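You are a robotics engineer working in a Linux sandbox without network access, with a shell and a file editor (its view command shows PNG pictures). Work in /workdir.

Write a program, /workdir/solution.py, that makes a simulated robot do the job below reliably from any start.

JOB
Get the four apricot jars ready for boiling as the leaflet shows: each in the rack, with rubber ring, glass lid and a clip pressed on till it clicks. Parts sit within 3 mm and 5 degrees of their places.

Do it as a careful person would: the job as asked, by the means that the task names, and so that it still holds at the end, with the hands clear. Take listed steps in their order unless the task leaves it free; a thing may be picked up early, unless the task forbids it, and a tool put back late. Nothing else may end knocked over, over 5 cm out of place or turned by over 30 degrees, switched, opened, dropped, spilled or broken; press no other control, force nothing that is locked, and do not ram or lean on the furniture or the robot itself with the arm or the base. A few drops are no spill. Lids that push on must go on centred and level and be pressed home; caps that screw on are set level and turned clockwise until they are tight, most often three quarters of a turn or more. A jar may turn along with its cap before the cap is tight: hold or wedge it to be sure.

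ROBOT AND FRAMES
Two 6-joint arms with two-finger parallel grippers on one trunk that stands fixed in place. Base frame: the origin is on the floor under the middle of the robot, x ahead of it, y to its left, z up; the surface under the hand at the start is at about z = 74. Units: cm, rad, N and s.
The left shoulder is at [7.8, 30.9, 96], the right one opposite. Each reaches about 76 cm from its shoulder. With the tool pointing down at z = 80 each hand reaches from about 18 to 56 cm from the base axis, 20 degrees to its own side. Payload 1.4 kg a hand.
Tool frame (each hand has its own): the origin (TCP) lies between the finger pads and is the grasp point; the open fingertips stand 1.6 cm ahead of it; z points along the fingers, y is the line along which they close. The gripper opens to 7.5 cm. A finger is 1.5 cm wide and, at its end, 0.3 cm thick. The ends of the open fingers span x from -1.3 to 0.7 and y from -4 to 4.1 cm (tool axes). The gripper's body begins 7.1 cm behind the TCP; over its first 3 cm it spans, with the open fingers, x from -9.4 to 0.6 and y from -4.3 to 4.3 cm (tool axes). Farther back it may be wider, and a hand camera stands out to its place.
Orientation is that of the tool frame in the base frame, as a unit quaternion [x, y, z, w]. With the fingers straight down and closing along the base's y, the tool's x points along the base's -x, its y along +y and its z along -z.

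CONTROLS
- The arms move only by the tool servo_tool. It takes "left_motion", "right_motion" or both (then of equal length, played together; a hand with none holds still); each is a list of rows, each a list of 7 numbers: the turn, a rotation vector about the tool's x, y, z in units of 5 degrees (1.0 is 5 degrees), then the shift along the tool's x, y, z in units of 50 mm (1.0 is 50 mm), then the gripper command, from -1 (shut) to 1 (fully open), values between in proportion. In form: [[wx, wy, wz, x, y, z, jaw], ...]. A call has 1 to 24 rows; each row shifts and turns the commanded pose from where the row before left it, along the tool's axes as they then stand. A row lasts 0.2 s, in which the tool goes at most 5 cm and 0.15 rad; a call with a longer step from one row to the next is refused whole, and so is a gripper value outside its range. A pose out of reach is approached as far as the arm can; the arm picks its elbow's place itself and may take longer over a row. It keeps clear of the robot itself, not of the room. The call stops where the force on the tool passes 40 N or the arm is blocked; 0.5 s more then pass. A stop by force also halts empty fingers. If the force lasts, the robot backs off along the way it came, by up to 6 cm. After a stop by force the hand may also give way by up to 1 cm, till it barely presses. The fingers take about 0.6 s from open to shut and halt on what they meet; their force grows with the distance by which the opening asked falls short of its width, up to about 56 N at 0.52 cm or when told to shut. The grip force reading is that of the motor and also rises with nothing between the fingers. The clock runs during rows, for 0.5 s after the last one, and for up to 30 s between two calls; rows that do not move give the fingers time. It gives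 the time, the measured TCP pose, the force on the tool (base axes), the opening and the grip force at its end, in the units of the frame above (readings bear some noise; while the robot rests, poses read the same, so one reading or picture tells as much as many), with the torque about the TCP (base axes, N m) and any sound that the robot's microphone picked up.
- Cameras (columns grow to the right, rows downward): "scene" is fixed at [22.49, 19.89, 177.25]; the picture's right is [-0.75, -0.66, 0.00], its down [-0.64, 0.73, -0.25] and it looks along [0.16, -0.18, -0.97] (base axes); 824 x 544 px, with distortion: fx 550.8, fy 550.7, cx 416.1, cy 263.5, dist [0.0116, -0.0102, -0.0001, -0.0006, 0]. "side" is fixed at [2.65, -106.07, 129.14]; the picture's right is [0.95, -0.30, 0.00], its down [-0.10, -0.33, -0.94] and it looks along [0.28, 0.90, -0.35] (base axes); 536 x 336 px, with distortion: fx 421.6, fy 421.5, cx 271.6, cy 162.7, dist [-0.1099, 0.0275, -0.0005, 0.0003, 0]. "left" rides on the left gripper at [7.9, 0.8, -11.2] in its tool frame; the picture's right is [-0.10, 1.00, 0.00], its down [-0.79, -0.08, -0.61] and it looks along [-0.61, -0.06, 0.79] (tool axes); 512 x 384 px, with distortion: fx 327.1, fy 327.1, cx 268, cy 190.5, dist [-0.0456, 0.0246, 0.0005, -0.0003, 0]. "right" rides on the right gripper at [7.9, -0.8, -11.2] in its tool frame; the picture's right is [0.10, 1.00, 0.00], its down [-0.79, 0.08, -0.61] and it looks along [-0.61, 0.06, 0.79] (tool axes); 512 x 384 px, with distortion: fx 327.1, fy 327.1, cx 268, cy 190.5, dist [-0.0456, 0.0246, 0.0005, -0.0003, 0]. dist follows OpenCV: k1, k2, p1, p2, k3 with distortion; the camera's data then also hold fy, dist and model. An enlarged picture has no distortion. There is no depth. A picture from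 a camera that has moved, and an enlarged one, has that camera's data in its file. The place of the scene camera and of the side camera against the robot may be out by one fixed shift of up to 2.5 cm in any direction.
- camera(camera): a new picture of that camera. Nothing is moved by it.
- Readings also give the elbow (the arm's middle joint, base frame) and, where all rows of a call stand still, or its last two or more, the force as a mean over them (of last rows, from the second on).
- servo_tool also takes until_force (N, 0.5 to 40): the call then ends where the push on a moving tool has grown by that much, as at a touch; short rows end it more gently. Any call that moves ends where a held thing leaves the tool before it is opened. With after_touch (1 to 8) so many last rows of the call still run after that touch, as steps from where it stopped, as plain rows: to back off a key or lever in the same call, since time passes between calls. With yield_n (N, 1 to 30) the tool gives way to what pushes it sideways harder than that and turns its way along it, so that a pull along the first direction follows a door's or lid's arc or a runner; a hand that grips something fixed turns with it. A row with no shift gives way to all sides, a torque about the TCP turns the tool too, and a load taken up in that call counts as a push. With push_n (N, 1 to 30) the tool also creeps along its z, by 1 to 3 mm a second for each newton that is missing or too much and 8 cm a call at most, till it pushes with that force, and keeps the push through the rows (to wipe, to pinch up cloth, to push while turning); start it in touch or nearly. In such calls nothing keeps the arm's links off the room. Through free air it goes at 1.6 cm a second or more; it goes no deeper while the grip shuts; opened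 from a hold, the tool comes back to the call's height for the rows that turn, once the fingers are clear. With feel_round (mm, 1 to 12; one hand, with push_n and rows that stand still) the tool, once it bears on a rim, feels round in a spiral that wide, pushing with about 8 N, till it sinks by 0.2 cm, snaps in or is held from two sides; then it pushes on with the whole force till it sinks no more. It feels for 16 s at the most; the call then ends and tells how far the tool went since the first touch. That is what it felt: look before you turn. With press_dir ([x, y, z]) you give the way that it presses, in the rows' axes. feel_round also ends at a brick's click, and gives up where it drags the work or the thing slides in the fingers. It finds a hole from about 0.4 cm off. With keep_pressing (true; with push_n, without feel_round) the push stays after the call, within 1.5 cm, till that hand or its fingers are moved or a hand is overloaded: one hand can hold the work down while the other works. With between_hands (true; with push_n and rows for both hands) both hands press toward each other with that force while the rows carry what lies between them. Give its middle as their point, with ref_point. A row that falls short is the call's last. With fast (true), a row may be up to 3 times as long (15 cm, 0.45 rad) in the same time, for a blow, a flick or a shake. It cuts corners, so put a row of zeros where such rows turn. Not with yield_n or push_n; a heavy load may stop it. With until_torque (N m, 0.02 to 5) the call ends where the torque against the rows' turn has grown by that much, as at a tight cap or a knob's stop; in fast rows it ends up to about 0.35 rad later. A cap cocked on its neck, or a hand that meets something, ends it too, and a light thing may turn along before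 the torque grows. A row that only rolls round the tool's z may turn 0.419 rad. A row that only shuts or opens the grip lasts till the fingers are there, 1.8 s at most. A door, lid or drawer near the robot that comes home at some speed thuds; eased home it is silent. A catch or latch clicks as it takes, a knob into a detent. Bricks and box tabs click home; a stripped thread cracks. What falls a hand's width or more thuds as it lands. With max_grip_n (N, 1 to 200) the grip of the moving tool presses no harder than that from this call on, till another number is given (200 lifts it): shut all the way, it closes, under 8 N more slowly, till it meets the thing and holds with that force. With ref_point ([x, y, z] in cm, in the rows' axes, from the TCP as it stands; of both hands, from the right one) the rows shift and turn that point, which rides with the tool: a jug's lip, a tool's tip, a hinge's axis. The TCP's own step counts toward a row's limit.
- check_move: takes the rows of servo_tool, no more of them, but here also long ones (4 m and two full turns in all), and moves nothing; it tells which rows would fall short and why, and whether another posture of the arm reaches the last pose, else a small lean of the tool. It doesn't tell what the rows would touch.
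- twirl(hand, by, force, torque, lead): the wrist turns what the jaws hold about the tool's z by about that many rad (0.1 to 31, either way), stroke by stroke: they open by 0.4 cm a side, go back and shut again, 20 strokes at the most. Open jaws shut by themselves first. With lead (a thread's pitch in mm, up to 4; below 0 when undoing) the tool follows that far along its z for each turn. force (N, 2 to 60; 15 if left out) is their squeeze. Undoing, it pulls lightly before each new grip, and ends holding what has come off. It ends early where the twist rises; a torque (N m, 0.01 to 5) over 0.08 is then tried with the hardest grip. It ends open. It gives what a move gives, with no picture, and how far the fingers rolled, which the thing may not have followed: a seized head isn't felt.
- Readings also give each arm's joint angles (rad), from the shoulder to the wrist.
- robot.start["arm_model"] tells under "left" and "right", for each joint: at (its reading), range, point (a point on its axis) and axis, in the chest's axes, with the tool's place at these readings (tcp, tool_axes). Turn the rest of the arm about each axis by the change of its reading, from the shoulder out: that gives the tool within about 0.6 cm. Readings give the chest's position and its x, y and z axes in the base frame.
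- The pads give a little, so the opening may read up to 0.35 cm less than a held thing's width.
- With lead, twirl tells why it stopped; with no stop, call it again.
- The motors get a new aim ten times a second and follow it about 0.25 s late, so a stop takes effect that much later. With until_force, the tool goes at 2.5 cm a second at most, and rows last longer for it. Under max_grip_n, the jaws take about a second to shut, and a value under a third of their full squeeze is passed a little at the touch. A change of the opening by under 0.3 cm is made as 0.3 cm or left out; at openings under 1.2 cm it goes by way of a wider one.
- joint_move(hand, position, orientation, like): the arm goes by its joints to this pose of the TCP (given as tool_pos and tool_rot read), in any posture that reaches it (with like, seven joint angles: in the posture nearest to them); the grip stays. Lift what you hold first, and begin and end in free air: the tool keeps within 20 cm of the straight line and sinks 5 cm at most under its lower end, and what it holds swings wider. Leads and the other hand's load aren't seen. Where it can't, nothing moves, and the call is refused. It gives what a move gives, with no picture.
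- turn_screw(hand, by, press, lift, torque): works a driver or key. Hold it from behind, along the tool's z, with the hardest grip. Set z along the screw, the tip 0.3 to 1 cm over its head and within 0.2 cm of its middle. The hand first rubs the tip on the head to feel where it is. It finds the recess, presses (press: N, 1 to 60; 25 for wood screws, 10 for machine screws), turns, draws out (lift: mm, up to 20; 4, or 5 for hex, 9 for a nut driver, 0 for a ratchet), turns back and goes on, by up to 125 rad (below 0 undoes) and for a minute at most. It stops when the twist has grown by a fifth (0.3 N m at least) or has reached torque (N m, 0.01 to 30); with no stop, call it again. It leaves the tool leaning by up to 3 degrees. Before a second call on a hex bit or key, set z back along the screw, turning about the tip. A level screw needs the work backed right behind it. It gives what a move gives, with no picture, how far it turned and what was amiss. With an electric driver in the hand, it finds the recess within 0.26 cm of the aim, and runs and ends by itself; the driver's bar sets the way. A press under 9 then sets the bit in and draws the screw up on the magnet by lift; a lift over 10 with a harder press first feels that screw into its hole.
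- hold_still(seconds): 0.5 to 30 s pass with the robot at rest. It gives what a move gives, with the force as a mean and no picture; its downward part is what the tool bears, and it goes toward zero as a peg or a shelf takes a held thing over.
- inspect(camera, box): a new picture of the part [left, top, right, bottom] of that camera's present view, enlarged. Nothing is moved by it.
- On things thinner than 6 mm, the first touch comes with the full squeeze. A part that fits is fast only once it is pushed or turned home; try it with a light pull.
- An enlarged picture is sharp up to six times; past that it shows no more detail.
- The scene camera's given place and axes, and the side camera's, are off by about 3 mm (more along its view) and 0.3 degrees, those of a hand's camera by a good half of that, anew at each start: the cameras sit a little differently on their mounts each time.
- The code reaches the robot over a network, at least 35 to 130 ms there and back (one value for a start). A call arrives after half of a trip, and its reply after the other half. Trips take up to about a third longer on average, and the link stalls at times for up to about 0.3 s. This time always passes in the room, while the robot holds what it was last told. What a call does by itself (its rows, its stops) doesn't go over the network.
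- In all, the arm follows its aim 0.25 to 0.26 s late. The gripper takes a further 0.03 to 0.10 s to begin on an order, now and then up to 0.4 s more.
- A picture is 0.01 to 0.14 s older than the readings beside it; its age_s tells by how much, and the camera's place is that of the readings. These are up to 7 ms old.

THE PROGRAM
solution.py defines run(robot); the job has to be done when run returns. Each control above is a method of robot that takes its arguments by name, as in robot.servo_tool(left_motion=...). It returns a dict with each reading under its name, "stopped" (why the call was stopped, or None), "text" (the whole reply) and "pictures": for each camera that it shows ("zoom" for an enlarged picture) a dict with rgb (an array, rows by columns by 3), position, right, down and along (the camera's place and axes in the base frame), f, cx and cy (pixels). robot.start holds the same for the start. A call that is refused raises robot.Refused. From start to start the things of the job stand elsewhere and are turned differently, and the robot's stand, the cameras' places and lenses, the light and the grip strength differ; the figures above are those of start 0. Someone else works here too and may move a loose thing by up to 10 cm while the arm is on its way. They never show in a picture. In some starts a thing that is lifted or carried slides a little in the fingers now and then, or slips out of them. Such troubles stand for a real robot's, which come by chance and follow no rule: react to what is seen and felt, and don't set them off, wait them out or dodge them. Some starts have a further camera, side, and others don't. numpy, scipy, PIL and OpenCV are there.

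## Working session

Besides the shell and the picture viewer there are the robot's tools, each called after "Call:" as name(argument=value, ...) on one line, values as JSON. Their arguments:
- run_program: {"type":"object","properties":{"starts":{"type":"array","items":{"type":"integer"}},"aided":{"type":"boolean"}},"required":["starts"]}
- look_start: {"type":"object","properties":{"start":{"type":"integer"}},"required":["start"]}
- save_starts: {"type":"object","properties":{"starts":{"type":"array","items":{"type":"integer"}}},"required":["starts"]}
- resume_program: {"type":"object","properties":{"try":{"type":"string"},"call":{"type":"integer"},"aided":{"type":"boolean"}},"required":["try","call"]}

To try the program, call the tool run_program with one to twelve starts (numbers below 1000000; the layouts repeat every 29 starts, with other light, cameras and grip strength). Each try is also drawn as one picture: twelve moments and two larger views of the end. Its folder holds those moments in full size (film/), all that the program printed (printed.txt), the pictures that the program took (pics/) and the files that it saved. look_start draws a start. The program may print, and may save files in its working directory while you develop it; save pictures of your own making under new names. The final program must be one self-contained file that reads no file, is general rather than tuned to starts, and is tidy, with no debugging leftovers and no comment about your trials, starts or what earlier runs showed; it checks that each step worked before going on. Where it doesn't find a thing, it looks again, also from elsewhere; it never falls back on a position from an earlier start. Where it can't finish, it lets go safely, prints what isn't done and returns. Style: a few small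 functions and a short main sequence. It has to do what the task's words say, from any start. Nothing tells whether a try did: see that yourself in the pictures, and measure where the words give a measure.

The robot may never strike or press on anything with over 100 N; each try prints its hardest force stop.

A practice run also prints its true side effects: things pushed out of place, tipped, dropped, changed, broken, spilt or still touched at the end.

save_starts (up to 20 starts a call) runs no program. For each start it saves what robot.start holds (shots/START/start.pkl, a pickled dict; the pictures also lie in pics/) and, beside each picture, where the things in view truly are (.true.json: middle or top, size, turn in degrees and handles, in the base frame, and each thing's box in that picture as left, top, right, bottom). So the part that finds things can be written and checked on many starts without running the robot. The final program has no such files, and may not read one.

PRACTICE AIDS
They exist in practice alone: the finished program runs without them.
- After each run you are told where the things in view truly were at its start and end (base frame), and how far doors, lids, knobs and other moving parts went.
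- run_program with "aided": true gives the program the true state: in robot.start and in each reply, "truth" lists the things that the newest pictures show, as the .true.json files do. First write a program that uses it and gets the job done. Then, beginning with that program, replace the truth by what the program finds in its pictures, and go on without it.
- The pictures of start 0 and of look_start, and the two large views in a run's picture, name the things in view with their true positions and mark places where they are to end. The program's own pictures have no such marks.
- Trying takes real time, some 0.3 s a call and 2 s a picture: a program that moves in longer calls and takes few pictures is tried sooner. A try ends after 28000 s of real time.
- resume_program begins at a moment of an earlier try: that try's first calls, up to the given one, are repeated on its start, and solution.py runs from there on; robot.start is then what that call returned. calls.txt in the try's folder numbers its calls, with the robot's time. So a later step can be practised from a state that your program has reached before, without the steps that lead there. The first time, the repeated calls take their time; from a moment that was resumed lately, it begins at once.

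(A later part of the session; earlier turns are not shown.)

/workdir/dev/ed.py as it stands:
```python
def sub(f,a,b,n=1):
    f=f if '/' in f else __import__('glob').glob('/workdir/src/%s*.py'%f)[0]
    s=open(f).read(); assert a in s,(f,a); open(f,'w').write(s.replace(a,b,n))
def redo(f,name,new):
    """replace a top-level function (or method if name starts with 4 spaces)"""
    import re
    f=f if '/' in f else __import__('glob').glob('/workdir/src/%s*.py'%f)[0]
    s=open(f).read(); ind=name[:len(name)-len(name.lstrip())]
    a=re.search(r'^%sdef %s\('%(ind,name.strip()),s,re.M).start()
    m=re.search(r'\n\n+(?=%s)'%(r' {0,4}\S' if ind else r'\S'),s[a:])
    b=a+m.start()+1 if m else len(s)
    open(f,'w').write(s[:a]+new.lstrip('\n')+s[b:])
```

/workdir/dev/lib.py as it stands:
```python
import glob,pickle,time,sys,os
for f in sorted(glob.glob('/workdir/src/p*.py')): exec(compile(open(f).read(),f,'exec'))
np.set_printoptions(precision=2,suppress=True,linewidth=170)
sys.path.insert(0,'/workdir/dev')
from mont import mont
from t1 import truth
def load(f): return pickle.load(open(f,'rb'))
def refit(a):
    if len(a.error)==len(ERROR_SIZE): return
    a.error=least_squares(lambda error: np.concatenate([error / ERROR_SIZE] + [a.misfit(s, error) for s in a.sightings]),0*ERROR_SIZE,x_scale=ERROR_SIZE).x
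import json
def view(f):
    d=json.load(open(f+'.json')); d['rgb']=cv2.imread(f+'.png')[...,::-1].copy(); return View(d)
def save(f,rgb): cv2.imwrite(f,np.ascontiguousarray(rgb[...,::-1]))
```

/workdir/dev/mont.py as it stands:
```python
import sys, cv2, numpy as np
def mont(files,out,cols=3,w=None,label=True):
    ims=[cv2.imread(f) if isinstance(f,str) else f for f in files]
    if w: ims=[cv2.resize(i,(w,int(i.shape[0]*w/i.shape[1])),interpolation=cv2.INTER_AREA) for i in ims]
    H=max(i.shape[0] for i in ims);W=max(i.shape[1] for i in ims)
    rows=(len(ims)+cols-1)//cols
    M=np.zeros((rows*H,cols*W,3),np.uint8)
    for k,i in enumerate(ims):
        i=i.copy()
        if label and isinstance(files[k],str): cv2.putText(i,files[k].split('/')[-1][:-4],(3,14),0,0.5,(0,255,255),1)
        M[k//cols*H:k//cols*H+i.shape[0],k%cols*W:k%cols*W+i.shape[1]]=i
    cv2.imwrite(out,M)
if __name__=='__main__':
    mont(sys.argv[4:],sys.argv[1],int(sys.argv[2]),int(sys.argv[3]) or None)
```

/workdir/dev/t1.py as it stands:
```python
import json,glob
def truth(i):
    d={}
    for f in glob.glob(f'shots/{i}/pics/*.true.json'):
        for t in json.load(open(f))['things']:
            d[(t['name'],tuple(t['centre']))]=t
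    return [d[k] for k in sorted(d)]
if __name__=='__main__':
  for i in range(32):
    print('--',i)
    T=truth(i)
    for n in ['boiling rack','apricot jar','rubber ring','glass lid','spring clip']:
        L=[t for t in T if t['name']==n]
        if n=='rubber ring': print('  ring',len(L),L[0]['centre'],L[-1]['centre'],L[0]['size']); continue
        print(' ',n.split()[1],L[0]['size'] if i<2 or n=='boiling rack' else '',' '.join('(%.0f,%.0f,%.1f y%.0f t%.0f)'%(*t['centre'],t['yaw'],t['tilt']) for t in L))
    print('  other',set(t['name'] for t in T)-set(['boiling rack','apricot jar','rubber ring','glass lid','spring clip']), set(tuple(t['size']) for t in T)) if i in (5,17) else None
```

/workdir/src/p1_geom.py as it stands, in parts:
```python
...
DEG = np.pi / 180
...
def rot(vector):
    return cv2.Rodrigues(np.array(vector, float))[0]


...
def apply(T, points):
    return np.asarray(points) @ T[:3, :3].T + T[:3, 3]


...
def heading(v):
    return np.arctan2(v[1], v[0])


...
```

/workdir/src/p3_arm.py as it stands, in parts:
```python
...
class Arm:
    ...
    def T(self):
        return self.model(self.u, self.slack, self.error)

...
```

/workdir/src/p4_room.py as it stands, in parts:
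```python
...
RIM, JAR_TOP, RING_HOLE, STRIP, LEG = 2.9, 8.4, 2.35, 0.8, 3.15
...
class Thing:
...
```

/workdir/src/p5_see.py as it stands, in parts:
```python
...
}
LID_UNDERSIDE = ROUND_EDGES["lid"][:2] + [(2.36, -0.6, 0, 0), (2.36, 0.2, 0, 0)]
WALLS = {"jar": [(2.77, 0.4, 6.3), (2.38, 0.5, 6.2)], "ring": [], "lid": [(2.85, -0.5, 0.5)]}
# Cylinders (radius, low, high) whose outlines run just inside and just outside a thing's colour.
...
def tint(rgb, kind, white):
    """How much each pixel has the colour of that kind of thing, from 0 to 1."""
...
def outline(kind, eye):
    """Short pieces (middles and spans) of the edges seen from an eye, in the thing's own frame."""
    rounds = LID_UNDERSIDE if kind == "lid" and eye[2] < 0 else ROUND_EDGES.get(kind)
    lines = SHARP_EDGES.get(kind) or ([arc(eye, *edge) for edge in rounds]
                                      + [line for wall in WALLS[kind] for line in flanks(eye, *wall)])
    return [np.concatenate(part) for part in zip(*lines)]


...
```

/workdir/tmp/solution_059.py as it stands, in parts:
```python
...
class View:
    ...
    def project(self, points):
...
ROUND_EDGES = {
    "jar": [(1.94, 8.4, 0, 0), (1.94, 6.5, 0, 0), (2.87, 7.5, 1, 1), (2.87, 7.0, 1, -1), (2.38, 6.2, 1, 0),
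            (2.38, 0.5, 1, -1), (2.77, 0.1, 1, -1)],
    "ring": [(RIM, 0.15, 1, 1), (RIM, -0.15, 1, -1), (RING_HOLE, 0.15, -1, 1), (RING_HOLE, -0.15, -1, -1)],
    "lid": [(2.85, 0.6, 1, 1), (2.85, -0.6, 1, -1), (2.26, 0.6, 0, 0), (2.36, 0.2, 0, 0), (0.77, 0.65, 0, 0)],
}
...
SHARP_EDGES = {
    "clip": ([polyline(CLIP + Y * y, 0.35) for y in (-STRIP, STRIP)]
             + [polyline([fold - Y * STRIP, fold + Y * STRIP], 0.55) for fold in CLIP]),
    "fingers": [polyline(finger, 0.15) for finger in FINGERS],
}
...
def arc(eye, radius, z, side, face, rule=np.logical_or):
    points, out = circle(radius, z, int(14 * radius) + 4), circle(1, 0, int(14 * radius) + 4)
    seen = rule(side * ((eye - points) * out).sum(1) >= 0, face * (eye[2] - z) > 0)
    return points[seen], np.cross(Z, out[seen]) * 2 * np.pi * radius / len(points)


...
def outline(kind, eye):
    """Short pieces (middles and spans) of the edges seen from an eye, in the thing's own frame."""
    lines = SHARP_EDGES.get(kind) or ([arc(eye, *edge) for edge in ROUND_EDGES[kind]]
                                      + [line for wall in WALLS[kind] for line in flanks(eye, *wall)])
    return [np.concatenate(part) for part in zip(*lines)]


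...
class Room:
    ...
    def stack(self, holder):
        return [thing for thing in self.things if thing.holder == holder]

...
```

```bash
cd /workdir && cat dev/harness.py; cat tmp/t8.py; cat tmp/t9.py; dev/py - <<'E'
from lib import *
L=load('tmp/lids.pkl')
print(collections.Counter(l[0] for l in L))
for l in L:
    if l[0]=='flip': print(l[1], l[3][:3,3], apply(inv(l[3]),l[2].T[:3,3]), l[2].rgb.shape)
E
```

```text
import lib, traceback, copy
from lib import *
G=lib.__dict__
class S: pass
st=S(); st.n=0; st.truth=[]; st.t=0; st.cp=0; st.room=None; st.off=np.zeros(3); st.t0=time.time(); st.pics=True
def log(*a):
    with open('log.txt','a') as f: print('%4d'%st.n,*a,file=f)
class Count:
    def __init__(s,r): s.r=r; s.start=r.start; s.Refused=r.Refused
    def __getattr__(s,k):
        f=getattr(s.r,k)
        def g(**kw):
            out=f(**kw); st.n+=1; st.t=out.get('t',st.t)
            if out.get('truth') and out.get('pictures'): st.truth=out['truth']
            for l in out.get('text','').split('\n'):
                if l.startswith('heard'): log('   SOUND',l)
                elif k=='servo_tool' and l.strip() and not l.startswith(('t:','left_','right_','chest')) and 'stopped in' not in l and 'joints allow' not in l and 'stops so far' not in l: log('   TEXT',l[:260])
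            if out.get('stopped'): log('   STOP',out['stopped'])
            return out
        return g
def bbc(th): return apply(th.T,{'jar':Z*4.2,'clip':-Z*0.87}.get(th.kind,0*Z))
def true_near(kind,p):
    L=[t for t in st.truth if t['name'].split()[-1]==kind]
    t=min(L,key=lambda t:norm(np.array(t['centre'])+st.off-p),default=None)
    return None if t is None or norm(np.array(t['centre'])+st.off-p)>3 else dict(t,p=np.array(t['centre'])+st.off)
def hook(name,after=None,before=None,owner=None):
    f=getattr(owner,name) if owner else G[name]
    def g(*a,**k):
        if before: before(*a,**k)
        r=f(*a,**k)
        if after: after(r,*a,**k)
        return r
    if owner: setattr(owner,name,g)
    else: G[name]=g
st.hist=[]
def after_search(th,view,kind,*a,**k): st.last=(view,th); st.hist=st.hist[-12:]+[st.last]
hook('search',after_search)
def overlay(tag):
    view,th=st.last; im=np.ascontiguousarray(view.rgb[...,::-1]); p,_=outline(th.kind,apply(inv(th.T),view.T[:3,3]))
    for q in view.project(apply(th.T,p)): cv2.circle(im,tuple(int(c) for c in np.clip(q,-999,2999)*8),7,(0,255,0),-1,cv2.LINE_AA,3)
    os.makedirs('ov',exist_ok=True); cv2.imwrite('ov/%04d_%s.jpg'%(st.n,tag),im)
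def after_locate(r,arm,kind,T,*a,**k):
    th=st.last[1]; t=true_near(kind,bbc(th)); who=sys._getframe(2).f_code.co_name; who=sys._getframe(3).f_code.co_name if who in ('g','expect') else who
    log('  see %-10s %-4s s%.2f'%(who,kind,th.score),'d',th.T[:3,3]-T[:3,3],'r%.0f tilt %.1f'%(norm(rotvec(inv(T)@th.T))/DEG,th.tilt/DEG),*(('err',bbc(th)-t['p'],'T',t['tilt']) if t else ()),'' if r else 'NONE')
    overlay(who+'_'+kind); dump(who+'_'+kind,st.last[0],guess=T,found=th.T,tool=arm.T)
hook('locate',after_locate)
st.fits=[]; st.nf=10
def after_fit(r,view,*a,**k): st.fits=st.fits+[(view,r)] if len(st.fits)<st.nf else st.fits
hook('fit',after_fit)
def dump(tag,view,**k):
    os.makedirs('dump',exist_ok=True); pickle.dump(dict(pic=view.picture,T=view.T,white=view.white,truth=st.truth,off=st.off,**k),open('dump/%04d_%s.pkl'%(st.n,tag),'wb'))
_cl=G['check_load']
def check_load(arm):
    old=arm.load.T.copy(); st.fits=[]; st.nf=14 if arm.load.kind=="ring" else 10
    try: _cl(arm)
    finally:
        k=max(range(st.nf),key=lambda k:st.fits[k][1].score+0.03*(k==0)); st.last=(st.fits[k][0],Thing(arm.load.kind,arm.T@arm.load.T,st.fits[k][1].score)); th=st.last[1]; t=true_near(th.kind,bbc(th)); new=inv(arm.T)@th.T
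        log('  load %s #%d s%.2f (%.2f) w%.2f'%(th.kind,k,th.score,st.fits[0][1].score,arm.width),'d',apply(new,SHAPE[th.kind].mean(0))-apply(old,SHAPE[th.kind].mean(0)),'r',(rotvec(new@inv(old))/DEG).round(0),'tilt %.1f'%(th.tilt/DEG),*(('err',bbc(th)-t['p'],'T',t['tilt']) if t else ())); overlay('load_'+th.kind); dump('load_'+th.kind,st.last[0],tool=arm.T,old=old,found=th.T)
G['check_load']=check_load
_tr=G['travel']
def travel(room,arm,goal):
    try: _tr(room,arm,goal)
    except Trouble as e: log('  TRAVEL',e,'goal',goal[:3,3],arm.solve(goal,-0.04),'at',arm.T[:3,3],arm.u); raise
G['travel']=travel
def after_identify(r,room,cam,kinds,spot):
    st.last=max([h for h in st.hist if h[0] is st.hist[-1][0]],key=lambda l:l[1].score); th=st.last[1]; kind=th.kind; t=true_near(kind,bbc(th))
    if not r or th.score<0.3 or (t and (norm(bbc(th)-t['p'])>1.3 or abs(t['tilt']-th.tilt/DEG)>15)): log('  id',kind,r,'s%.2f'%th.score,th.middle,'tilt %.0f'%(th.tilt/DEG),*(('err',bbc(th)-t['p'],t['tilt']) if t else ())); overlay('id_'+kind)
hook('identify',after_identify,owner=Room)
def after_rack(r,room):
    t=[t for t in st.truth if 'rack' in t['name']]
    if t and not st.off.any(): st.off=np.r_[room.rack[:2,3]-t[0]['centre'][:2],0]
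    log('rack',room.rack[:3,3],'%.1f'%(heading(room.rack[:3,0])/DEG),st.off)
hook('find_rack',after_rack,owner=Room)
hook('scan',lambda r,room,cam,*a: cam is room.scene or log('SCAN',cam.side,cam.T[:3,3].round(0),[(k,len(room.loose(k)),room.missing(k)) for k in KINDS]),owner=Room)
hook('survey',lambda r,room: log('SURVEY',[(k,len(room.loose(k)),room.missing(k)) for k in KINDS]),owner=Room)
def before_learn(arm,C,W): st.inn=((C@inv(arm.mount))[:3,3]-arm.T[:3,3],rotvec(inv(arm.T)@C@inv(arm.mount))/DEG)
hook('learn',lambda r,arm,C,W: log('  cal',arm.side,arm.T[:3,3].round(0),*st.inn,'fit',np.array([norm(arm.misfit(s,arm.error)) for s in arm.sightings]).round(1)),before_learn,owner=Arm)
hook('find_fingers',lambda r,arm: log('fingers',arm.side,'%.2f'%st.last[1].score,(inv(arm.T)@st.last[1].T)[:3,3]))
def lean_of(T): return 'yaw %.0f lean %.0f'%(heading(T[:3,1])/DEG-90,np.arccos(-T[2,2])/DEG)
hook('plan',lambda m,room,kind,holder: log('PLAN none',kind) if m is None else log('PLAN',kind,holder,m.arm.side,m.thing.middle.round(1),'tilt %.0f'%(m.thing.tilt/DEG),lean_of(m.thing.T@m.grip.T),'r%.1f'%m.rating,*(() if m.goal is None else ('to',m.goal[:3,3].round(1),lean_of(m.goal@m.grip.T))),'t %.0f cpu %.0f'%(st.t,time.process_time())))
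hook('plan_nudge',lambda r,room,th: log('NUDGE',th.kind,th.middle,'tilt %.1f'%(th.tilt/DEG),'uphill %.0f'%(heading(-th.T[:3,2])/DEG),r and (r[0].side,lean_of(th.T@r[1]))))
hook('plan_meeting',lambda r,room,grip: log('  handover',r[:3,3],lean_of(r),'take lean %.2f'%-grip.T[2,0]))
hook('lower',lambda r,arm,T,point,gate: log('  lowered miss',arm.miss(T,point),(rotvec(T@inv(arm.T))/DEG).round(1),'F',arm.reply[arm.side+'_contact_force']))
hook('slip_over',lambda r,arm,T: log('  slip',r,arm.miss(T,arm.load.T[:3,3]),(rotvec(T@inv(arm.T))/DEG).round(1),'F',arm.reply[arm.side+'_contact_force']))
hook('take_hold',lambda r,room,arm,thing,grip: log('  hold',arm.side,arm.width,'miss',arm.miss(thing.T@grip.T,grip.pad)))
hook('true_seat',lambda r,room,arm,kind,holder: log('  seat d',r-room.seat(kind,holder)[:3,3]))
def after_bear(r,arm,start,point,forces): log('    bear %.0f'%forces[0],apply(forward(arm.u,arm.base),point)-apply(forward(start,arm.base),point),arm.reply[arm.side+'_contact_force'])
hook('bear',after_bear,owner=Arm)
_take=G['take_hold']
def take_hold(room,arm,thing,grip):
    j=Arm.jaws
    def jaws(s,w,*a,**k):
        if w: 
            log('  MISSED width',s.width,'F',s.reply[s.side+'_contact_force']); st.n-=1; v=arm.look(); os.makedirs('ov',exist_ok=True); save('ov/%04d_missed.jpg'%st.n,v.rgb); st.n+=1
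        j(s,w,*a,**k)
    Arm.jaws=jaws
    try: _take(room,arm,thing,grip)
    finally: Arm.jaws=j
G['take_hold']=take_hold
def after_install(r,room,arm,holder):
    if room.things[-1].holder is None: return log('  ASKEW',room.things[-1].kind)
    th=room.stack(holder)[-1]; t=true_near(th.kind,bbc(th)); j=true_near('jar',room.seat('jar',holder)[:3,3]+Z*4.2)
    if t: log('  DONE',th.kind,'true off',t['p']-bbc(th) if th.kind=='jar' or not j else t['p']-j['p'],'tilt',t['tilt'],'yaw',t['yaw'] if th.kind=='clip' else '')
hook('install',after_install)
def checkpoint(room,*a):
    r=room.scene.robot; objs=(room.scene,room.left,room.right)
    for o in objs: o.robot=None
    c=copy.deepcopy(room)
    for o in objs: o.robot=r
    for o in (c.scene,c.left,c.right): o.wide.rgb=o.wide.rgb[...,:0]; o.wide.picture=dict(o.wide.picture,rgb=o.wide.rgb); o.wide.cache={}
    os.makedirs('cp',exist_ok=True); pickle.dump((c,st.off),open('cp/%d.pkl'%st.n,'wb'))
hook('advance',before=checkpoint)
st.troubles=0
def _print(*a):
    log('TROUBLE/PRINT',*a); st.troubles+=1
    if st.troubles>st.most: log('END t %.0f cpu %.0f wall %.0f'%(st.t,time.process_time(),time.time()-st.t0)); raise Enough
class Enough(BaseException): pass
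G['print']=_print
def run(robot,resume=None,limit=None,most=3,trace=True,moves=None,fresh=False):
    st.trace=trace
    if moves:
        st.moves=0
        def cnt(*a):
            st.moves+=1
            if st.moves>moves: raise Enough
        hook("advance",before=cnt)
    st.most=most
    robot=Count(robot)
    if limit:
        f=G['open_steps']; G['open_steps']=lambda room: [s for s in f(room) if limit(s)]
    if resume:
        room,st.off=load('/workdir/runs/%s/cp/%d.pkl'%resume); st.n=resume[1]
        for o in (room.scene,room.left,room.right): o.robot=robot
        room.left.other,room.right.other=room.right,room.left
        for t in room.things: t.nudges=0
        for a in (room.left,room.right): refit(a)
        if not hasattr(room,'fixtures'): room.fixtures=np.r_[room.leaflet,fence(room.mats)]
        for a in (room.left,room.right):
            if fresh: a.lead=np.outer([0,1,-1],FRICTION)
            if isinstance(a.lead,dict): a.lead=np.array([0*FRICTION,a.lead[1],a.lead[-1]]); a.way=a.way.astype(int); a.snapped=False
        cls=G['Room']; gr=G['get_ready']; G['Room']=lambda robot: room; G['get_ready']=lambda room: G.update(Room=cls,get_ready=gr)
    try: G['run'](robot)
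    except Enough: pass
    except Exception: log(traceback.format_exc()); raise
    finally: log('END t %.0f cpu %.0f wall %.0f'%(st.t,time.process_time(),time.time()-st.t0))
def survey_only(robot):
    robot=Count(robot); st.most=99
    room=Room(robot)
    for arm in (room.left,room.right): arm.resync(); arm.go(PARK[arm.side])
    room.survey()
    for t in room.things:
        tr=true_near(t.kind,bbc(t)); log(t.kind,t.middle.round(1),'s%.2f c%.2f tilt %.0f'%(t.score,t.colour,t.tilt/DEG),*(('err',(bbc(t)-tr['p']).round(1),tr['tilt']) if tr else ('NOTRUTH',)))
    st.n=0; checkpoint(room)
def at_press(robot,resume,fn):
    """run till the press, checkpoint there, then call fn(room,arm)"""
    def press(arm,*a):
        checkpoint(st.room); fn(st.room,arm,*a); raise Enough
    G['press']=press; hook('advance',before=lambda room,*a: setattr(st,'room',room))
    run(robot,resume=resume,most=1)
def from_cp(robot,resume,fn):
    robot=Count(robot); st.most=99
    room,st.off=load('/workdir/runs/%s/cp/%d.pkl'%resume); st.n=resume[1]; st.room=room
    for o in (room.scene,room.left,room.right): o.robot=robot
    fn(room)
st.trace=False
def cmd_of(arm):
    c=inverse(arm.command,arm.base); return None if c is None else ((c-arm.u)*1000).round(0)
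def tau_of(arm):
    T=forward(arm.u,arm.base); J=[]
    for n in np.eye(6)*1e-5:
        U=forward(arm.u+n,arm.base); J.append(np.r_[(U-T)[:3,3]/100,rotvec(U@inv(T))]/1e-5)
    return (-np.array(J)@np.r_[arm.reply[arm.side+'_contact_force'],arm.reply[arm.side+'_ft_torque']]/STIFFNESS*1000).round(0)
def after_follow(r,arm,path,**k):
    if st.trace and len(path):
        who=sys._getframe(2).f_code.co_name
        log('     f %-7s n%d'%(who,len(path)),'want',((path[-1]-st.u0)*1000).round(0),'short',((path[-1]-arm.u)*1000).round(0),'p',arm.T[:3,3].round(2),'cmd',cmd_of(arm),'F',arm.reply[arm.side+'_contact_force'])
hook('follow',after_follow,lambda arm,*a,**k: setattr(st,'u0',arm.u),owner=Arm)
def far_test(robot):
    robot=Count(robot); st.most=99
    arm=Arm(robot,'left'); arm.resync()
    for u0 in ([-0.44,0.95,0.71,0.99,0.07,0.2],[-0.44,1.05,0.55,0.99,0.07,0.2]):
        u0=np.array(u0); arm.follow(arm.line(arm.u,u0,3.5)); c=inverse(arm.command,arm.base)
        log('at',arm.u,cmd_of(arm),tau_of(arm))
        base=arm.u.copy()
        for d in ([0,0,0],[0,0,0],[31,0,0],[68,4,-35],[68,4,-35],[40,0,-15],[40,-15,-15],[40,-30,-15],[40,-45,-15],[40,-30,-15],[40,-15,-15],[40,0,-15],[40,15,-15],[40,30,-15],[40,45,-15],[0,30,0],[-30,30,20],[-60,30,40],[-30,30,20]):
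            c=base+np.r_[0,d,0,0]/1000; T=forward(c,arm.base); arm.send([T,T])
            log(d,'u',((arm.u-base)*1000).round(0)[1:4],'cmd-u',cmd_of(arm)[1:4],'tau',tau_of(arm)[1:4],'F',arm.reply['left_contact_force'],arm.reply['left_joint angles'])
def far_test(robot):
    robot=Count(robot); st.most=99
    arm=Arm(robot,'left'); arm.resync(); out=[]
    for u0 in ([-0.44,0.95,0.71,0.99,0.07,0.2],[-0.44,0.45,1.5,0.7,0.07,0.2]):
        u0=np.array(u0); arm.follow(arm.line(arm.u,u0,3.5))
        base=arm.u.copy(); box=[200,120,328,216]; first=None
        for d in ([0,0,0],[0,0,0],[31,0,0],[68,4,-35],[68,4,-35],[40,0,-15],[40,-15,-15],[40,-30,-15],[40,-45,-15],[40,-30,-15],[40,-15,-15],[40,0,-15],[40,15,-15],[40,30,-15],[40,45,-15],[0,30,0],[-30,30,20]):
            c=base+np.r_[0,d,0,0]/1000; T=forward(c,arm.base); arm.send([T,T])
            r=robot.inspect(camera='left',box=box); v=View(r['pictures']['zoom'])
            out.append(dict(d=d,u=arm.u,base=base,read=arm.read,joints=arm.reply['left_joint angles'],pic=v.picture,T=v.T))
    pickle.dump(out,open('far.pkl','wb'))
def path_test(robot):
    robot=Count(robot); st.most=99; st.trace=True
    room=Room(robot); arm=room.right
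    for a in (room.left,room.right): a.resync(); a.go(PARK[a.side])
    goal=np.array([0.07,0.93,1.17,1.09,-0.29,1.08]); start=arm.u
    path=arm.line(arm.u,goal,3.5)
    for u in path: log(u,forward(u,arm.base)[:3,3])
    r=arm.follow(path); log('fast',r,arm.u)
    for c in robot.start['pictures']: robot.camera(camera=c)
    arm.resync(); arm.go(PARK['right'])
    for k in range(0,len(path),2):
        r=arm.follow(path[k:k+2]); log('slow',k,r,arm.u)
        if r: break
def path_test(robot):
    robot=Count(robot); st.most=99; st.trace=True
    room=Room(robot); a=room.left
    a.resync(); room.right.resync()
    for u in ([-0.9,0.0,1.45,0.2,0,0],[-1.2,0.0,1.45,0.6,0,0]):
        a.follow(list(a.u+(np.array(u)-a.u)*k/12 for k in range(1,13))); log(a.T@a.mount)
        robot.camera(camera='left'); robot.camera(camera='side')
def path_test(robot):
    robot=Count(robot); st.most=99; st.trace=True
    room=Room(robot); a=room.left
    a.resync(); room.right.resync(); room.right.go(PARK['right'])
    for u in ([-1.1,0.0,1.45,0.75,0,0],[-1.1,-0.8,2.2,0.6,0,0]):
        a.follow(list(a.u+(np.array(u)-a.u)*k/12 for k in range(1,13))); log(a.T@a.mount)
        robot.camera(camera='left'); robot.camera(camera='side')

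def press_exp(room,arm):
    point = arm.load.T[:3, 3]
    arm.stroke(shift(-Z * 0.8) @ arm.T, point)
    start=arm.u
    def show(tag):
        log(tag,'moved',apply(forward(arm.u,arm.base),point)-apply(forward(start,arm.base),point),'F',arm.reply[arm.side+'_contact_force'],'off',(arm.command-arm.read)[:3,3],'rot',rotvec(arm.command@inv(arm.read))/DEG,'cmd',cmd_of(arm),'t',arm.reply['t'],'snap',arm.snapped)
        log('    ',repr([l for l in arm.reply['text'].split('\n') if not l.startswith(('t:','left_','right_','chest'))]))
    for f in (5,8,11): arm.bear(start,point,[f]*3); show('step %d'%f)
    arm.bear(start,point,[14,14,14,14,11]); show('pulse14')
    arm.bear(start,point,[11,14,17,17,17,14,11]); show('pulse17')
    arm.bear(start,point,[11,14,17,20,20,20,17,14,11]); show('pulse20')
    arm.bear(start,point,[11,14,17,20,23,23,23,20,17,14,11]); show('pulse23')
    arm.bear(start,point,[5,8,11,11]); show('back 11')
    way=(arm.command-arm.read)[:3,3]
    arm.send([arm.command]*10,push_n=20,press_dir=(unit(way)@arm.command[:3,:3]).tolist()); show('push20')
    arm.send([arm.command]*20,push_n=25,press_dir=(unit(way)@arm.command[:3,:3]).tolist()); show('push25')
    arm.send([arm.command]*2); show('after')
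from lib import *
FL=turn(X*np.pi)
def ringresp(v,T,r,z,blur=0.035):
    pts,sp=arc(apply(inv(T),v.T[:3,3]),r,z,0,0); a,b=[v.project(apply(T,p)) for p in (pts,pts+sp)]; d=(b-a)@[1,1j]; w=np.exp(2j*np.angle(d))
    F=cv2.remap(features(v,'lid',blur*v.scale(T[:3,3])),np.float32(a)[None],None,cv2.INTER_LINEAR)[0]
    return (F[:,0]*w.real+F[:,1]*w.imag).mean()
def both(v,T):
    up=fit(v,'lid',T,CLOSELY,blurs=(0.07,0.035)); dn=fit(v,'lid',T@FL,CLOSELY,blurs=(0.07,0.035))
    eye=unit(apply(inv(T),v.T[:3,3]))
    return up.score,dn.score,ringresp(v,up.T,0.77,0.65,0.06),ringresp(v,dn.T,2.36,-0.6),np.arccos(eye[2])/DEG
out={}
if sys.argv[1]=='up':
  for tag in ('approach','pick','install'):
    rows=[]
    for f in sorted(glob.glob('runs/05[0-5]*/dump/*_%s_lid.pkl'%tag)):
        d=load(f); v=View(d['pic'],d['T'],d['white']); r=both(v,d['found'])
        if r[0]>0.22: rows.append(r+(f,))
    out[tag]=rows
else:
    P='runs/059_start1003/pics/'; rows=[]
    for f in sorted(glob.glob(P+'*_zoom.json')):
        n=int(os.path.basename(f).split('_')[0])
        if n<561 or 587<n<890: continue
        v=view(f[:-5]); v.white=np.array([0.03,0.03,-0.06]); h,w=v.rgb.shape[:2]
        if v.T[2,3]>130 or tint(v.rgb,'lid',v.white)[h//2-30:h//2+30,w//2-30:w//2+30].mean()<0.5: continue
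        c=[search(v,'lid',[pose(R,v.at_height(np.array([w/2,h/2]),z)[0]) for R in rests('lid')[:1]],2.5,[0.12]*3+[0.8]*3) for z in (75.3,83.9)]
        th=likeliest_of(c)
        if th.score>0.22: rows.append(both(v,th.T)+(n,))
    out['flip']=rows
pickle.dump(out,open('tmp/flip_%s.pkl'%sys.argv[1],'wb'))
for k,rows in out.items():
    A=np.array([r[:5] for r in rows]); A=np.c_[A,A[:,1]-A[:,0]]; print(k,len(A),'(up,down,centre,inner,angle,down-up)'); print(np.percentile(A,[0,3,10,50,90,97,100],axis=0))
from lib import *
sets={}
up=load('tmp/flip_up.pkl'); dn=load('tmp/flip_dn.pkl')['flip']
def pack(v,T):
    e=apply(inv(T),v.T[:3,3]); return v,T@turn(Z*heading(e))
S=[]
for tag in ('approach','pick','install'):
    for r in up[tag]:
        d=load(r[5]); S.append((tag,r[5],*pack(View(d['pic'],d['T'],d['white']),d['found'])))
P='runs/059_start1003/pics/'
for r in dn:
    v=view(P+'%d_zoom'%r[5]); v.white=np.array([0.03,0.03,-0.06]); h,w=v.rgb.shape[:2]
    th=likeliest_of([search(v,'lid',[pose(np.eye(3),v.at_height(np.array([w/2,h/2]),z)[0])],2.5,[0.12]*3+[0.8]*3) for z in (75.3,83.9)]); v.cache={}
    S.append(('flip',r[5],*pack(v,th.T)))
pickle.dump(S,open('tmp/lids.pkl','wb'))
def tile(v,T,n=110):
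    ray=unit(T[:3,3]-v.T[:3,3]); a=T[:3,1]; b=np.cross(ray,a)
    im=v.plan(pose(np.c_[a,b,ray],T[:3,3]),3.4,n/6.8); return im[:n-1,:n-1]
F=[s for s in S if s[0]=='flip']
ims=[cv2.putText(tile(s[2],s[3]).copy(),str(s[1]),(2,10),0,0.35,(255,255,0)) for s in F]; ims+=[0*ims[0]]*(-len(ims)%16)
save('tmp/m.jpg',np.vstack([np.hstack(ims[k:k+16]) for k in range(0,len(ims),16)]))
Counter({'flip': 96, 'approach': 88, 'pick': 67, 'install': 63})
1020 [47.74  9.29 83.55] [13.89  0.    7.62] (384, 512, 3)
1043 [48.02  9.38 83.53] [14.18  0.    7.68] (384, 512, 3)
1063 [48.26  9.35 83.57] [14.25  0.    7.46] (384, 512, 3)
1081 [48.5   9.35 83.47] [14.27  0.    6.93] (384, 512, 3)
1101 [48.06  9.1  83.63] [14.86 -0.   13.36] (384, 512, 3)
1116 [48.47  9.68 83.75] [12.62 -0.   14.21] (384, 512, 3)
1119 [48.59  9.74 83.68] [12.67  0.   14.17] (384, 512, 3)
1122 [48.63  9.7  83.74] [12.2   0.   11.59] (384, 512, 3)
1134 [49.78  9.05 84.86] [16.94 -0.    9.21] (384, 512, 3)
1141 [46.92  9.16 83.78] [12.42  0.   12.14] (384, 512, 3)
1162 [47.1   9.1  83.56] [14.03  0.    6.72] (384, 512, 3)
1183 [47.43  9.08 83.47] [14.62  0.    6.77] (384, 512, 3)
1205 [47.77  9.36 83.53] [13.93 -0.    6.65] (384, 512, 3)
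1226 [48.11  9.34 83.53] [14.48 -0.    6.35] (384, 512, 3)
1275 [48.22  9.46 83.49] [14.91  0.   10.89] (384, 512, 3)
1278 [56.53  9.7  83.06] [22.13  0.    7.85] (384, 512, 3)
1279 [48.3   9.38 83.52] [13.48 -0.    8.51] (384, 512, 3)
1297 [56.52  9.68 82.97] [22.35  0.    7.63] (384, 512, 3)
1298 [48.44  9.42 83.57] [13.91 -0.    8.29] (384, 512, 3)
1317 [48.1   9.21 83.47] [14.64  0.   13.56] (384, 512, 3)
1322 [48.19  9.42 83.77] [12.23  0.   11.37] (384, 512, 3)
1364 [36.26  1.95 74.33] [15.21  0.   13.54] (384, 512, 3)
1369 [36.32  1.91 74.5 ] [10.81  0.   13.45] (384, 512, 3)
1390 [36.34  1.91 74.23] [16.    0.   12.57] (384, 512, 3)
1394 [36.61  2.07 74.36] [15.96  0.   12.12] (384, 512, 3)
1398 [36.82  2.14 74.43] [13.48 -0.    9.29] (384, 512, 3)
1404 [66.13 -0.68 74.9 ] [37.89  0.   13.78] (384, 512, 3)
1415 [47.34  9.29 83.54] [16.39  0.   10.1 ] (384, 512, 3)
1437 [47.42  9.4  83.62] [14.11 -0.   11.81] (384, 512, 3)
1442 [47.34  9.06 83.68] [13.24 -0.    9.5 ] (384, 512, 3)
1462 [47.48  9.11 83.68] [13.45  0.    9.78] (384, 512, 3)
1487 [47.78  9.3  83.64] [13.3  -0.    9.54] (384, 512, 3)
1507 [48.    9.34 83.55] [13.4  0.  10. ] (384, 512, 3)
1557 [48.21  9.31 83.43] [15.84  0.    7.63] (384, 512, 3)
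1578 [47.77  9.02 83.71] [10.46 -0.   16.5 ] (384, 512, 3)
1581 [47.97  9.26 83.72] [15.    0.   12.92] (384, 512, 3)
1584 [48.19  9.37 83.61] [12.78 -0.   10.18] (384, 512, 3)
1604 [46.86  9.72 83.76] [11.13  0.   13.43] (384, 512, 3)
1655 [47.36  9.14 83.6 ] [14.24 -0.   10.51] (384, 512, 3)
1663 [47.53  9.38 83.65] [13.36 -0.    8.97] (384, 512, 3)
1687 [47.6   9.23 83.62] [13.48 -0.    8.51] (384, 512, 3)
1709 [47.73  9.24 83.55] [13.53  0.    8.51] (384, 512, 3)
1730 [47.86  9.27 83.57] [13.7   0.    8.62] (384, 512, 3)
1786 [47.95  9.16 83.5 ] [14.77 -0.   10.88] (384, 512, 3)
1790 [56.41  9.74 83.01] [22.41 -0.    6.97] (384, 512, 3)
1791 [48.05  9.36 83.61] [13.28  0.    8.63] (384, 512, 3)
1811 [48.26  9.32 83.49] [13.55 -0.    9.07] (384, 512, 3)
1812 [48.17  9.34 83.58] [13.65  0.    8.67] (384, 512, 3)
1830 [56.47  9.61 83.  ] [22.02  0.    8.32] (384, 512, 3)
1831 [48.28  9.26 83.6 ] [13.64 -0.    8.55] (384, 512, 3)
1850 [47.97  9.08 83.71] [11.71 -0.   14.39] (384, 512, 3)
1854 [48.18  9.38 83.84] [11.44  0.   12.27] (384, 512, 3)
1891 [48.19 24.22 74.96] [15.08  0.   12.33] (384, 512, 3)
1896 [48.44 24.39 74.96] [12.99  0.   10.58] (384, 512, 3)
1914 [46.34  9.48 84.13] [11.67  0.   12.69] (384, 512, 3)
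1932 [47.33  9.14 83.73] [13.3  0.  13. ] (384, 512, 3)
1937 [46.87  9.15 83.72] [ 9.77 -0.   12.57] (384, 512, 3)
1950 [47.28  9.39 83.77] [12.57  0.   10.45] (384, 512, 3)
1973 [47.4   9.37 83.72] [12.34  0.   10.48] (384, 512, 3)
1986 [47.04  9.61 83.5 ] [ 9.87  0.   12.56] (384, 512, 3)
2006 [47.34  9.97 83.73] [12.22  0.   10.02] (384, 512, 3)
2030 [47.28  9.77 83.75] [12.48 -0.    9.96] (384, 512, 3)
2081 [47.38  9.67 83.62] [13.8   0.   11.71] (384, 512, 3)
2088 [47.46  9.62 83.66] [13.43 -0.    9.68] (384, 512, 3)
2115 [47.72  9.56 83.61] [13.69  0.    9.63] (384, 512, 3)
2138 [47.85  9.47 83.63] [13.43  0.   10.03] (384, 512, 3)
2157 [48.03  9.52 83.63] [13.07 -0.   10.18] (384, 512, 3)
2208 [48.25  9.4  83.46] [15.5  -0.    7.64] (384, 512, 3)
2234 [47.79  9.28 83.8 ] [10.87  0.   16.2 ] (384, 512, 3)
2247 [48.12  9.85 83.86] [10.58  0.   16.48] (384, 512, 3)
2250 [48.22  9.95 83.93] [10.83  0.   16.03] (384, 512, 3)
2253 [48.19  9.81 83.9 ] [10.48  0.   13.54] (384, 512, 3)
2273 [46.95  9.18 83.81] [10.76  0.   15.56] (384, 512, 3)
2347 [47.16  9.42 83.63] [13.52  0.   12.34] (384, 512, 3)
2352 [47.22  9.39 83.67] [12.96 -0.    9.9 ] (384, 512, 3)
2378 [47.29  9.28 83.71] [12.82 -0.    9.92] (384, 512, 3)
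2400 [47.36  9.15 83.68] [12.87  0.    9.92] (384, 512, 3)
2421 [47.57  9.08 83.68] [12.77  0.   10.34] (384, 512, 3)
2472 [47.61  9.26 83.58] [14.09 -0.   11.7 ] (384, 512, 3)
2478 [47.5   9.07 83.62] [12.88 -0.    9.64] (384, 512, 3)
2503 [47.67  9.22 83.65] [13.05 -0.    9.51] (384, 512, 3)
2525 [47.99  9.41 83.59] [13.12  0.    9.04] (384, 512, 3)
2550 [48.12  9.4  83.59] [13.16  0.    8.65] (384, 512, 3)
2551 [48.13  9.4  83.58] [13.18  0.    8.65] (384, 512, 3)
2606 [46.74  9.41 83.43] [11.13  0.   14.4 ] (384, 512, 3)
2625 [48.01  9.04 83.51] [14.63 -0.   13.61] (384, 512, 3)
2628 [48.16  9.34 83.69] [12.23  0.   11.57] (384, 512, 3)
2646 [47.26  9.34 83.74] [13.19 -0.   13.35] (384, 512, 3)
561 [48.88 -8.37 75.7 ] [17.46  0.    9.74] (384, 512, 3)
565 [48.58 -8.01 75.61] [14.88 -0.    7.38] (384, 512, 3)
586 [48.74 11.83 83.99] [20.46  0.    7.59] (384, 512, 3)
890 [46.66  9.07 83.66] [13.15 -0.   12.19] (384, 512, 3)
895 [46.72  9.07 83.68] [12.88  0.   10.22] (384, 512, 3)
917 [46.88  9.44 83.62] [12.83  0.    9.63] (384, 512, 3)
942 [46.3   9.49 83.82] [10.63 -0.   11.61] (384, 512, 3)
963 [46.58  9.44 83.77] [10.49  0.   11.91] (384, 512, 3)
```

```bash
cd /workdir && cp tmp/solution_059.py /tmp/s59.py && dev/py - <<'E'
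from ed import *
sub('p5','LID_UNDERSIDE = ROUND_EDGES["lid"][:2] + [(2.36, -0.6, 0, 0), (2.36, 0.2, 0, 0)]\n','')
sub('p5','''    rounds = LID_UNDERSIDE if kind == "lid" and eye[2] < 0 else ROUND_EDGES.get(kind)
    lines = SHARP_EDGES.get(kind) or ([arc(eye, *edge) for edge in rounds]''','''    lines = SHARP_EDGES.get(kind) or ([arc(eye, *edge) for edge in ROUND_EDGES[kind]]''')
E
cat src/p*.py | diff - tmp/solution_059.py && echo same
cat > tmp/u1.py <<'E'
from lib import *
L=load('tmp/lids.pkl')
def wall(v,T,n=24):
    az=np.linspace(-1.2,1.2,60); z=np.linspace(1.0,-2.6,int(3.6*n))
    P=np.stack(np.broadcast_arrays(2.88*np.cos(az)[None],2.88*np.sin(az)[None],z[:,None]),-1)
    return cv2.remap(v.rgb,np.float32(v.project(apply(T,P))),None,cv2.INTER_LINEAR)
rows=[]
for tag in ('install','flip'):
    ims=[wall(l[2],l[3]) for l in L if l[0]==tag and l[3][2,3]>81 and l[3][0,3]<(99 if tag=='install' else 52)][::1 if tag=='install' else 2][:60]
    ims+=[0*ims[0]]*(-len(ims)%20)
    rows+=[np.hstack(ims[k:k+20]) for k in range(0,len(ims),20)]+[np.full((8,1200,3),255,np.uint8)]
save('tmp/m.jpg',np.vstack(rows))
E
dev/py tmp/u1.py
```

```text
same
```

View /workdir/tmp/m.jpg

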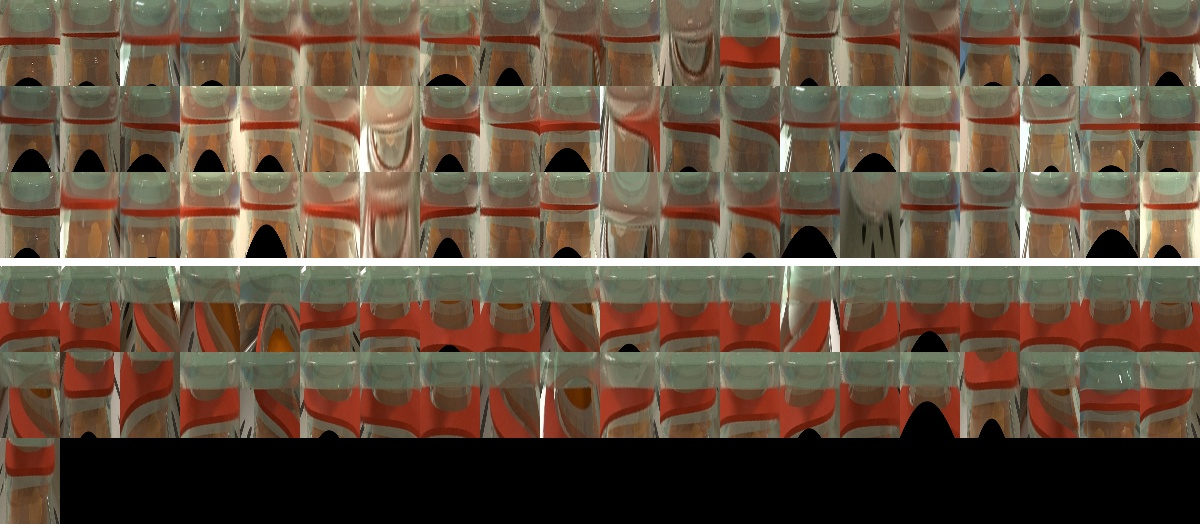

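```bash
cd /workdir && cat > tmp/u2.py <<'E'
from lib import *
L=load('tmp/lids.pkl')
def band(view,T):
    eye = apply(inv(T), view.T[:3, 3])
    wall = [[rot(Z * (heading(eye) + side)) @ (RIM, 0, -z) for side in np.r_[-0.9:1:0.1]] for z in np.r_[0.6:2.6:0.04]]
    red = cv2.remap(tint(view.rgb, "ring", view.white), np.float32(view.project(apply(T, wall))), None, cv2.INTER_LINEAR)
    w=red.sum(0)*0.04; ang=np.arctan2(norm(eye[:2]),eye[2])
    return np.median(w), np.percentile(w,25), ang/DEG, np.median(w)*np.sin(ang), Thing('lid',T).tilt/DEG
for tag in ('install','approach','pick','flip'):
    R=np.array([band(l[2],l[3]) for l in L if l[0]==tag and (tag in('approach','pick') or l[3][2,3]>81 and l[3][0,3]<(99 if tag=='install' else 52))])
    print(tag,len(R)); print(np.percentile(R,[0,3,10,50,90,97,100],axis=0))
    if tag!='flip': print(R[R[:,0]>0.45])
    else: print(R[R[:,0]<0.75])
print([ (l[1],np.round(band(l[2],l[3]),2)) for l in L if l[1] in (586,890,895)])
E
dev/py tmp/u2.py
```

```text
install 63
[[ 0.    0.   17.26  0.    0.12]
 [ 0.    0.   23.79  0.    0.15]
 [ 0.    0.   30.14  0.    0.25]
 [ 0.07  0.05 46.76  0.05  0.92]
 [ 0.22  0.17 63.14  0.17  2.96]
 [ 0.28  0.21 65.77  0.22 12.88]
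 [ 0.91  0.78 72.    0.71 19.28]]
[[ 0.91  0.78 51.34  0.71  7.31]]
approach 88
[[ 0.    0.    3.13  0.    0.12]
 [ 0.    0.   16.52  0.    0.29]
 [ 0.    0.   27.22  0.    0.42]
 [ 0.    0.   43.61  0.    1.12]
 [ 0.18  0.08 61.29  0.14 11.98]
 [ 0.67  0.27 66.89  0.42 15.64]
 [ 1.05  1.03 68.43  0.69 21.42]]
[[ 1.05  1.03 41.07  0.69  5.54]
 [ 0.51  0.23 55.09  0.42  7.48]
 [ 0.9   0.1  28.6   0.43 10.77]
 [ 0.53  0.   29.06  0.26  7.48]
 [ 1.01  0.62 36.37  0.6   6.95]]
pick 67
[[ 0.    0.    5.06  0.    0.06]
 [ 0.    0.   15.38  0.    0.26]
 [ 0.    0.   28.66  0.    0.45]
 [ 0.    0.   45.8   0.    1.09]
 [ 0.    0.   63.88  0.   11.04]
 [ 0.    0.   66.16  0.   12.72]
 [ 0.92  0.9  72.76  0.68 15.07]]
[[ 0.92  0.9  47.12  0.68  6.78]]
flip 82
[[ 0.    0.   32.38  0.    0.64]
 [ 0.01  0.   33.94  0.01  0.84]
 [ 0.08  0.   38.24  0.05  1.12]
 [ 0.75  0.63 52.33  0.59  2.63]
 [ 0.95  0.83 62.27  0.72  4.7 ]
 [ 1.    0.9  64.87  0.76  7.56]
 [ 1.02  0.95 69.65  0.77 13.12]]
[[ 0.66  0.58 61.25  0.58  2.49]
 [ 0.69  0.59 61.56  0.6   2.06]
 [ 0.65  0.59 62.35  0.58  2.19]
 [ 0.64  0.57 64.09  0.57  2.49]
 [ 0.67  0.27 48.05  0.5   3.51]
 [ 0.2   0.   41.59  0.14  4.07]
 [ 0.08  0.   41.8   0.05  2.43]
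 [ 0.03  0.   46.46  0.02  3.32]
 [ 0.03  0.   61.47  0.02 13.12]
 [ 0.54  0.47 64.41  0.49  3.19]
 [ 0.6   0.49 65.15  0.55  2.68]
 [ 0.64  0.53 64.48  0.57  2.69]
 [ 0.59  0.51 66.32  0.54  2.9 ]
 [ 0.68  0.66 59.21  0.59  1.93]
 [ 0.74  0.45 47.19  0.54  1.98]
 [ 0.69  0.22 47.1   0.51  3.39]
 [ 0.72  0.58 58.37  0.62  3.31]
 [ 0.57  0.48 64.29  0.51  2.38]
 [ 0.15  0.14 39.64  0.1   7.31]
 [ 0.72  0.61 57.75  0.61  2.58]
 [ 0.73  0.66 57.84  0.62  2.76]
 [ 0.    0.   56.19  0.    0.83]
 [ 0.74  0.7  57.94  0.63  2.55]
 [ 0.69  0.2  39.15  0.43  2.32]
 [ 0.66  0.3  43.01  0.45  3.34]
 [ 0.12  0.08 42.6   0.08  4.77]
 [ 0.23  0.18 37.87  0.14  7.76]
 [ 0.33  0.13 38.14  0.2   9.73]
 [ 0.03  0.   63.77  0.03  2.16]
 [ 0.38  0.   32.71  0.2   2.38]
 [ 0.07  0.01 34.05  0.04  3.06]
 [ 0.15  0.11 37.74  0.09  3.18]
 [ 0.73  0.71 52.61  0.58  2.39]
 [ 0.02  0.   56.67  0.01  0.86]
 [ 0.    0.   37.7   0.    4.89]
 [ 0.62  0.57 69.65  0.58  5.33]
 [ 0.62  0.45 47.18  0.45  2.7 ]
 [ 0.57  0.5  51.56  0.44  2.43]
 [ 0.63  0.59 53.1   0.51  1.95]
 [ 0.    0.   42.47  0.    6.67]
 [ 0.16  0.1  41.39  0.11  6.96]]
[(586, array([ 0.62,  0.57, 69.65,  0.58,  5.33])), (890, array([ 0.62,  0.45, 47.18,  0.45,  2.7 ])), (895, array([ 0.57,  0.5 , 51.56,  0.44,  2.43]))]
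```

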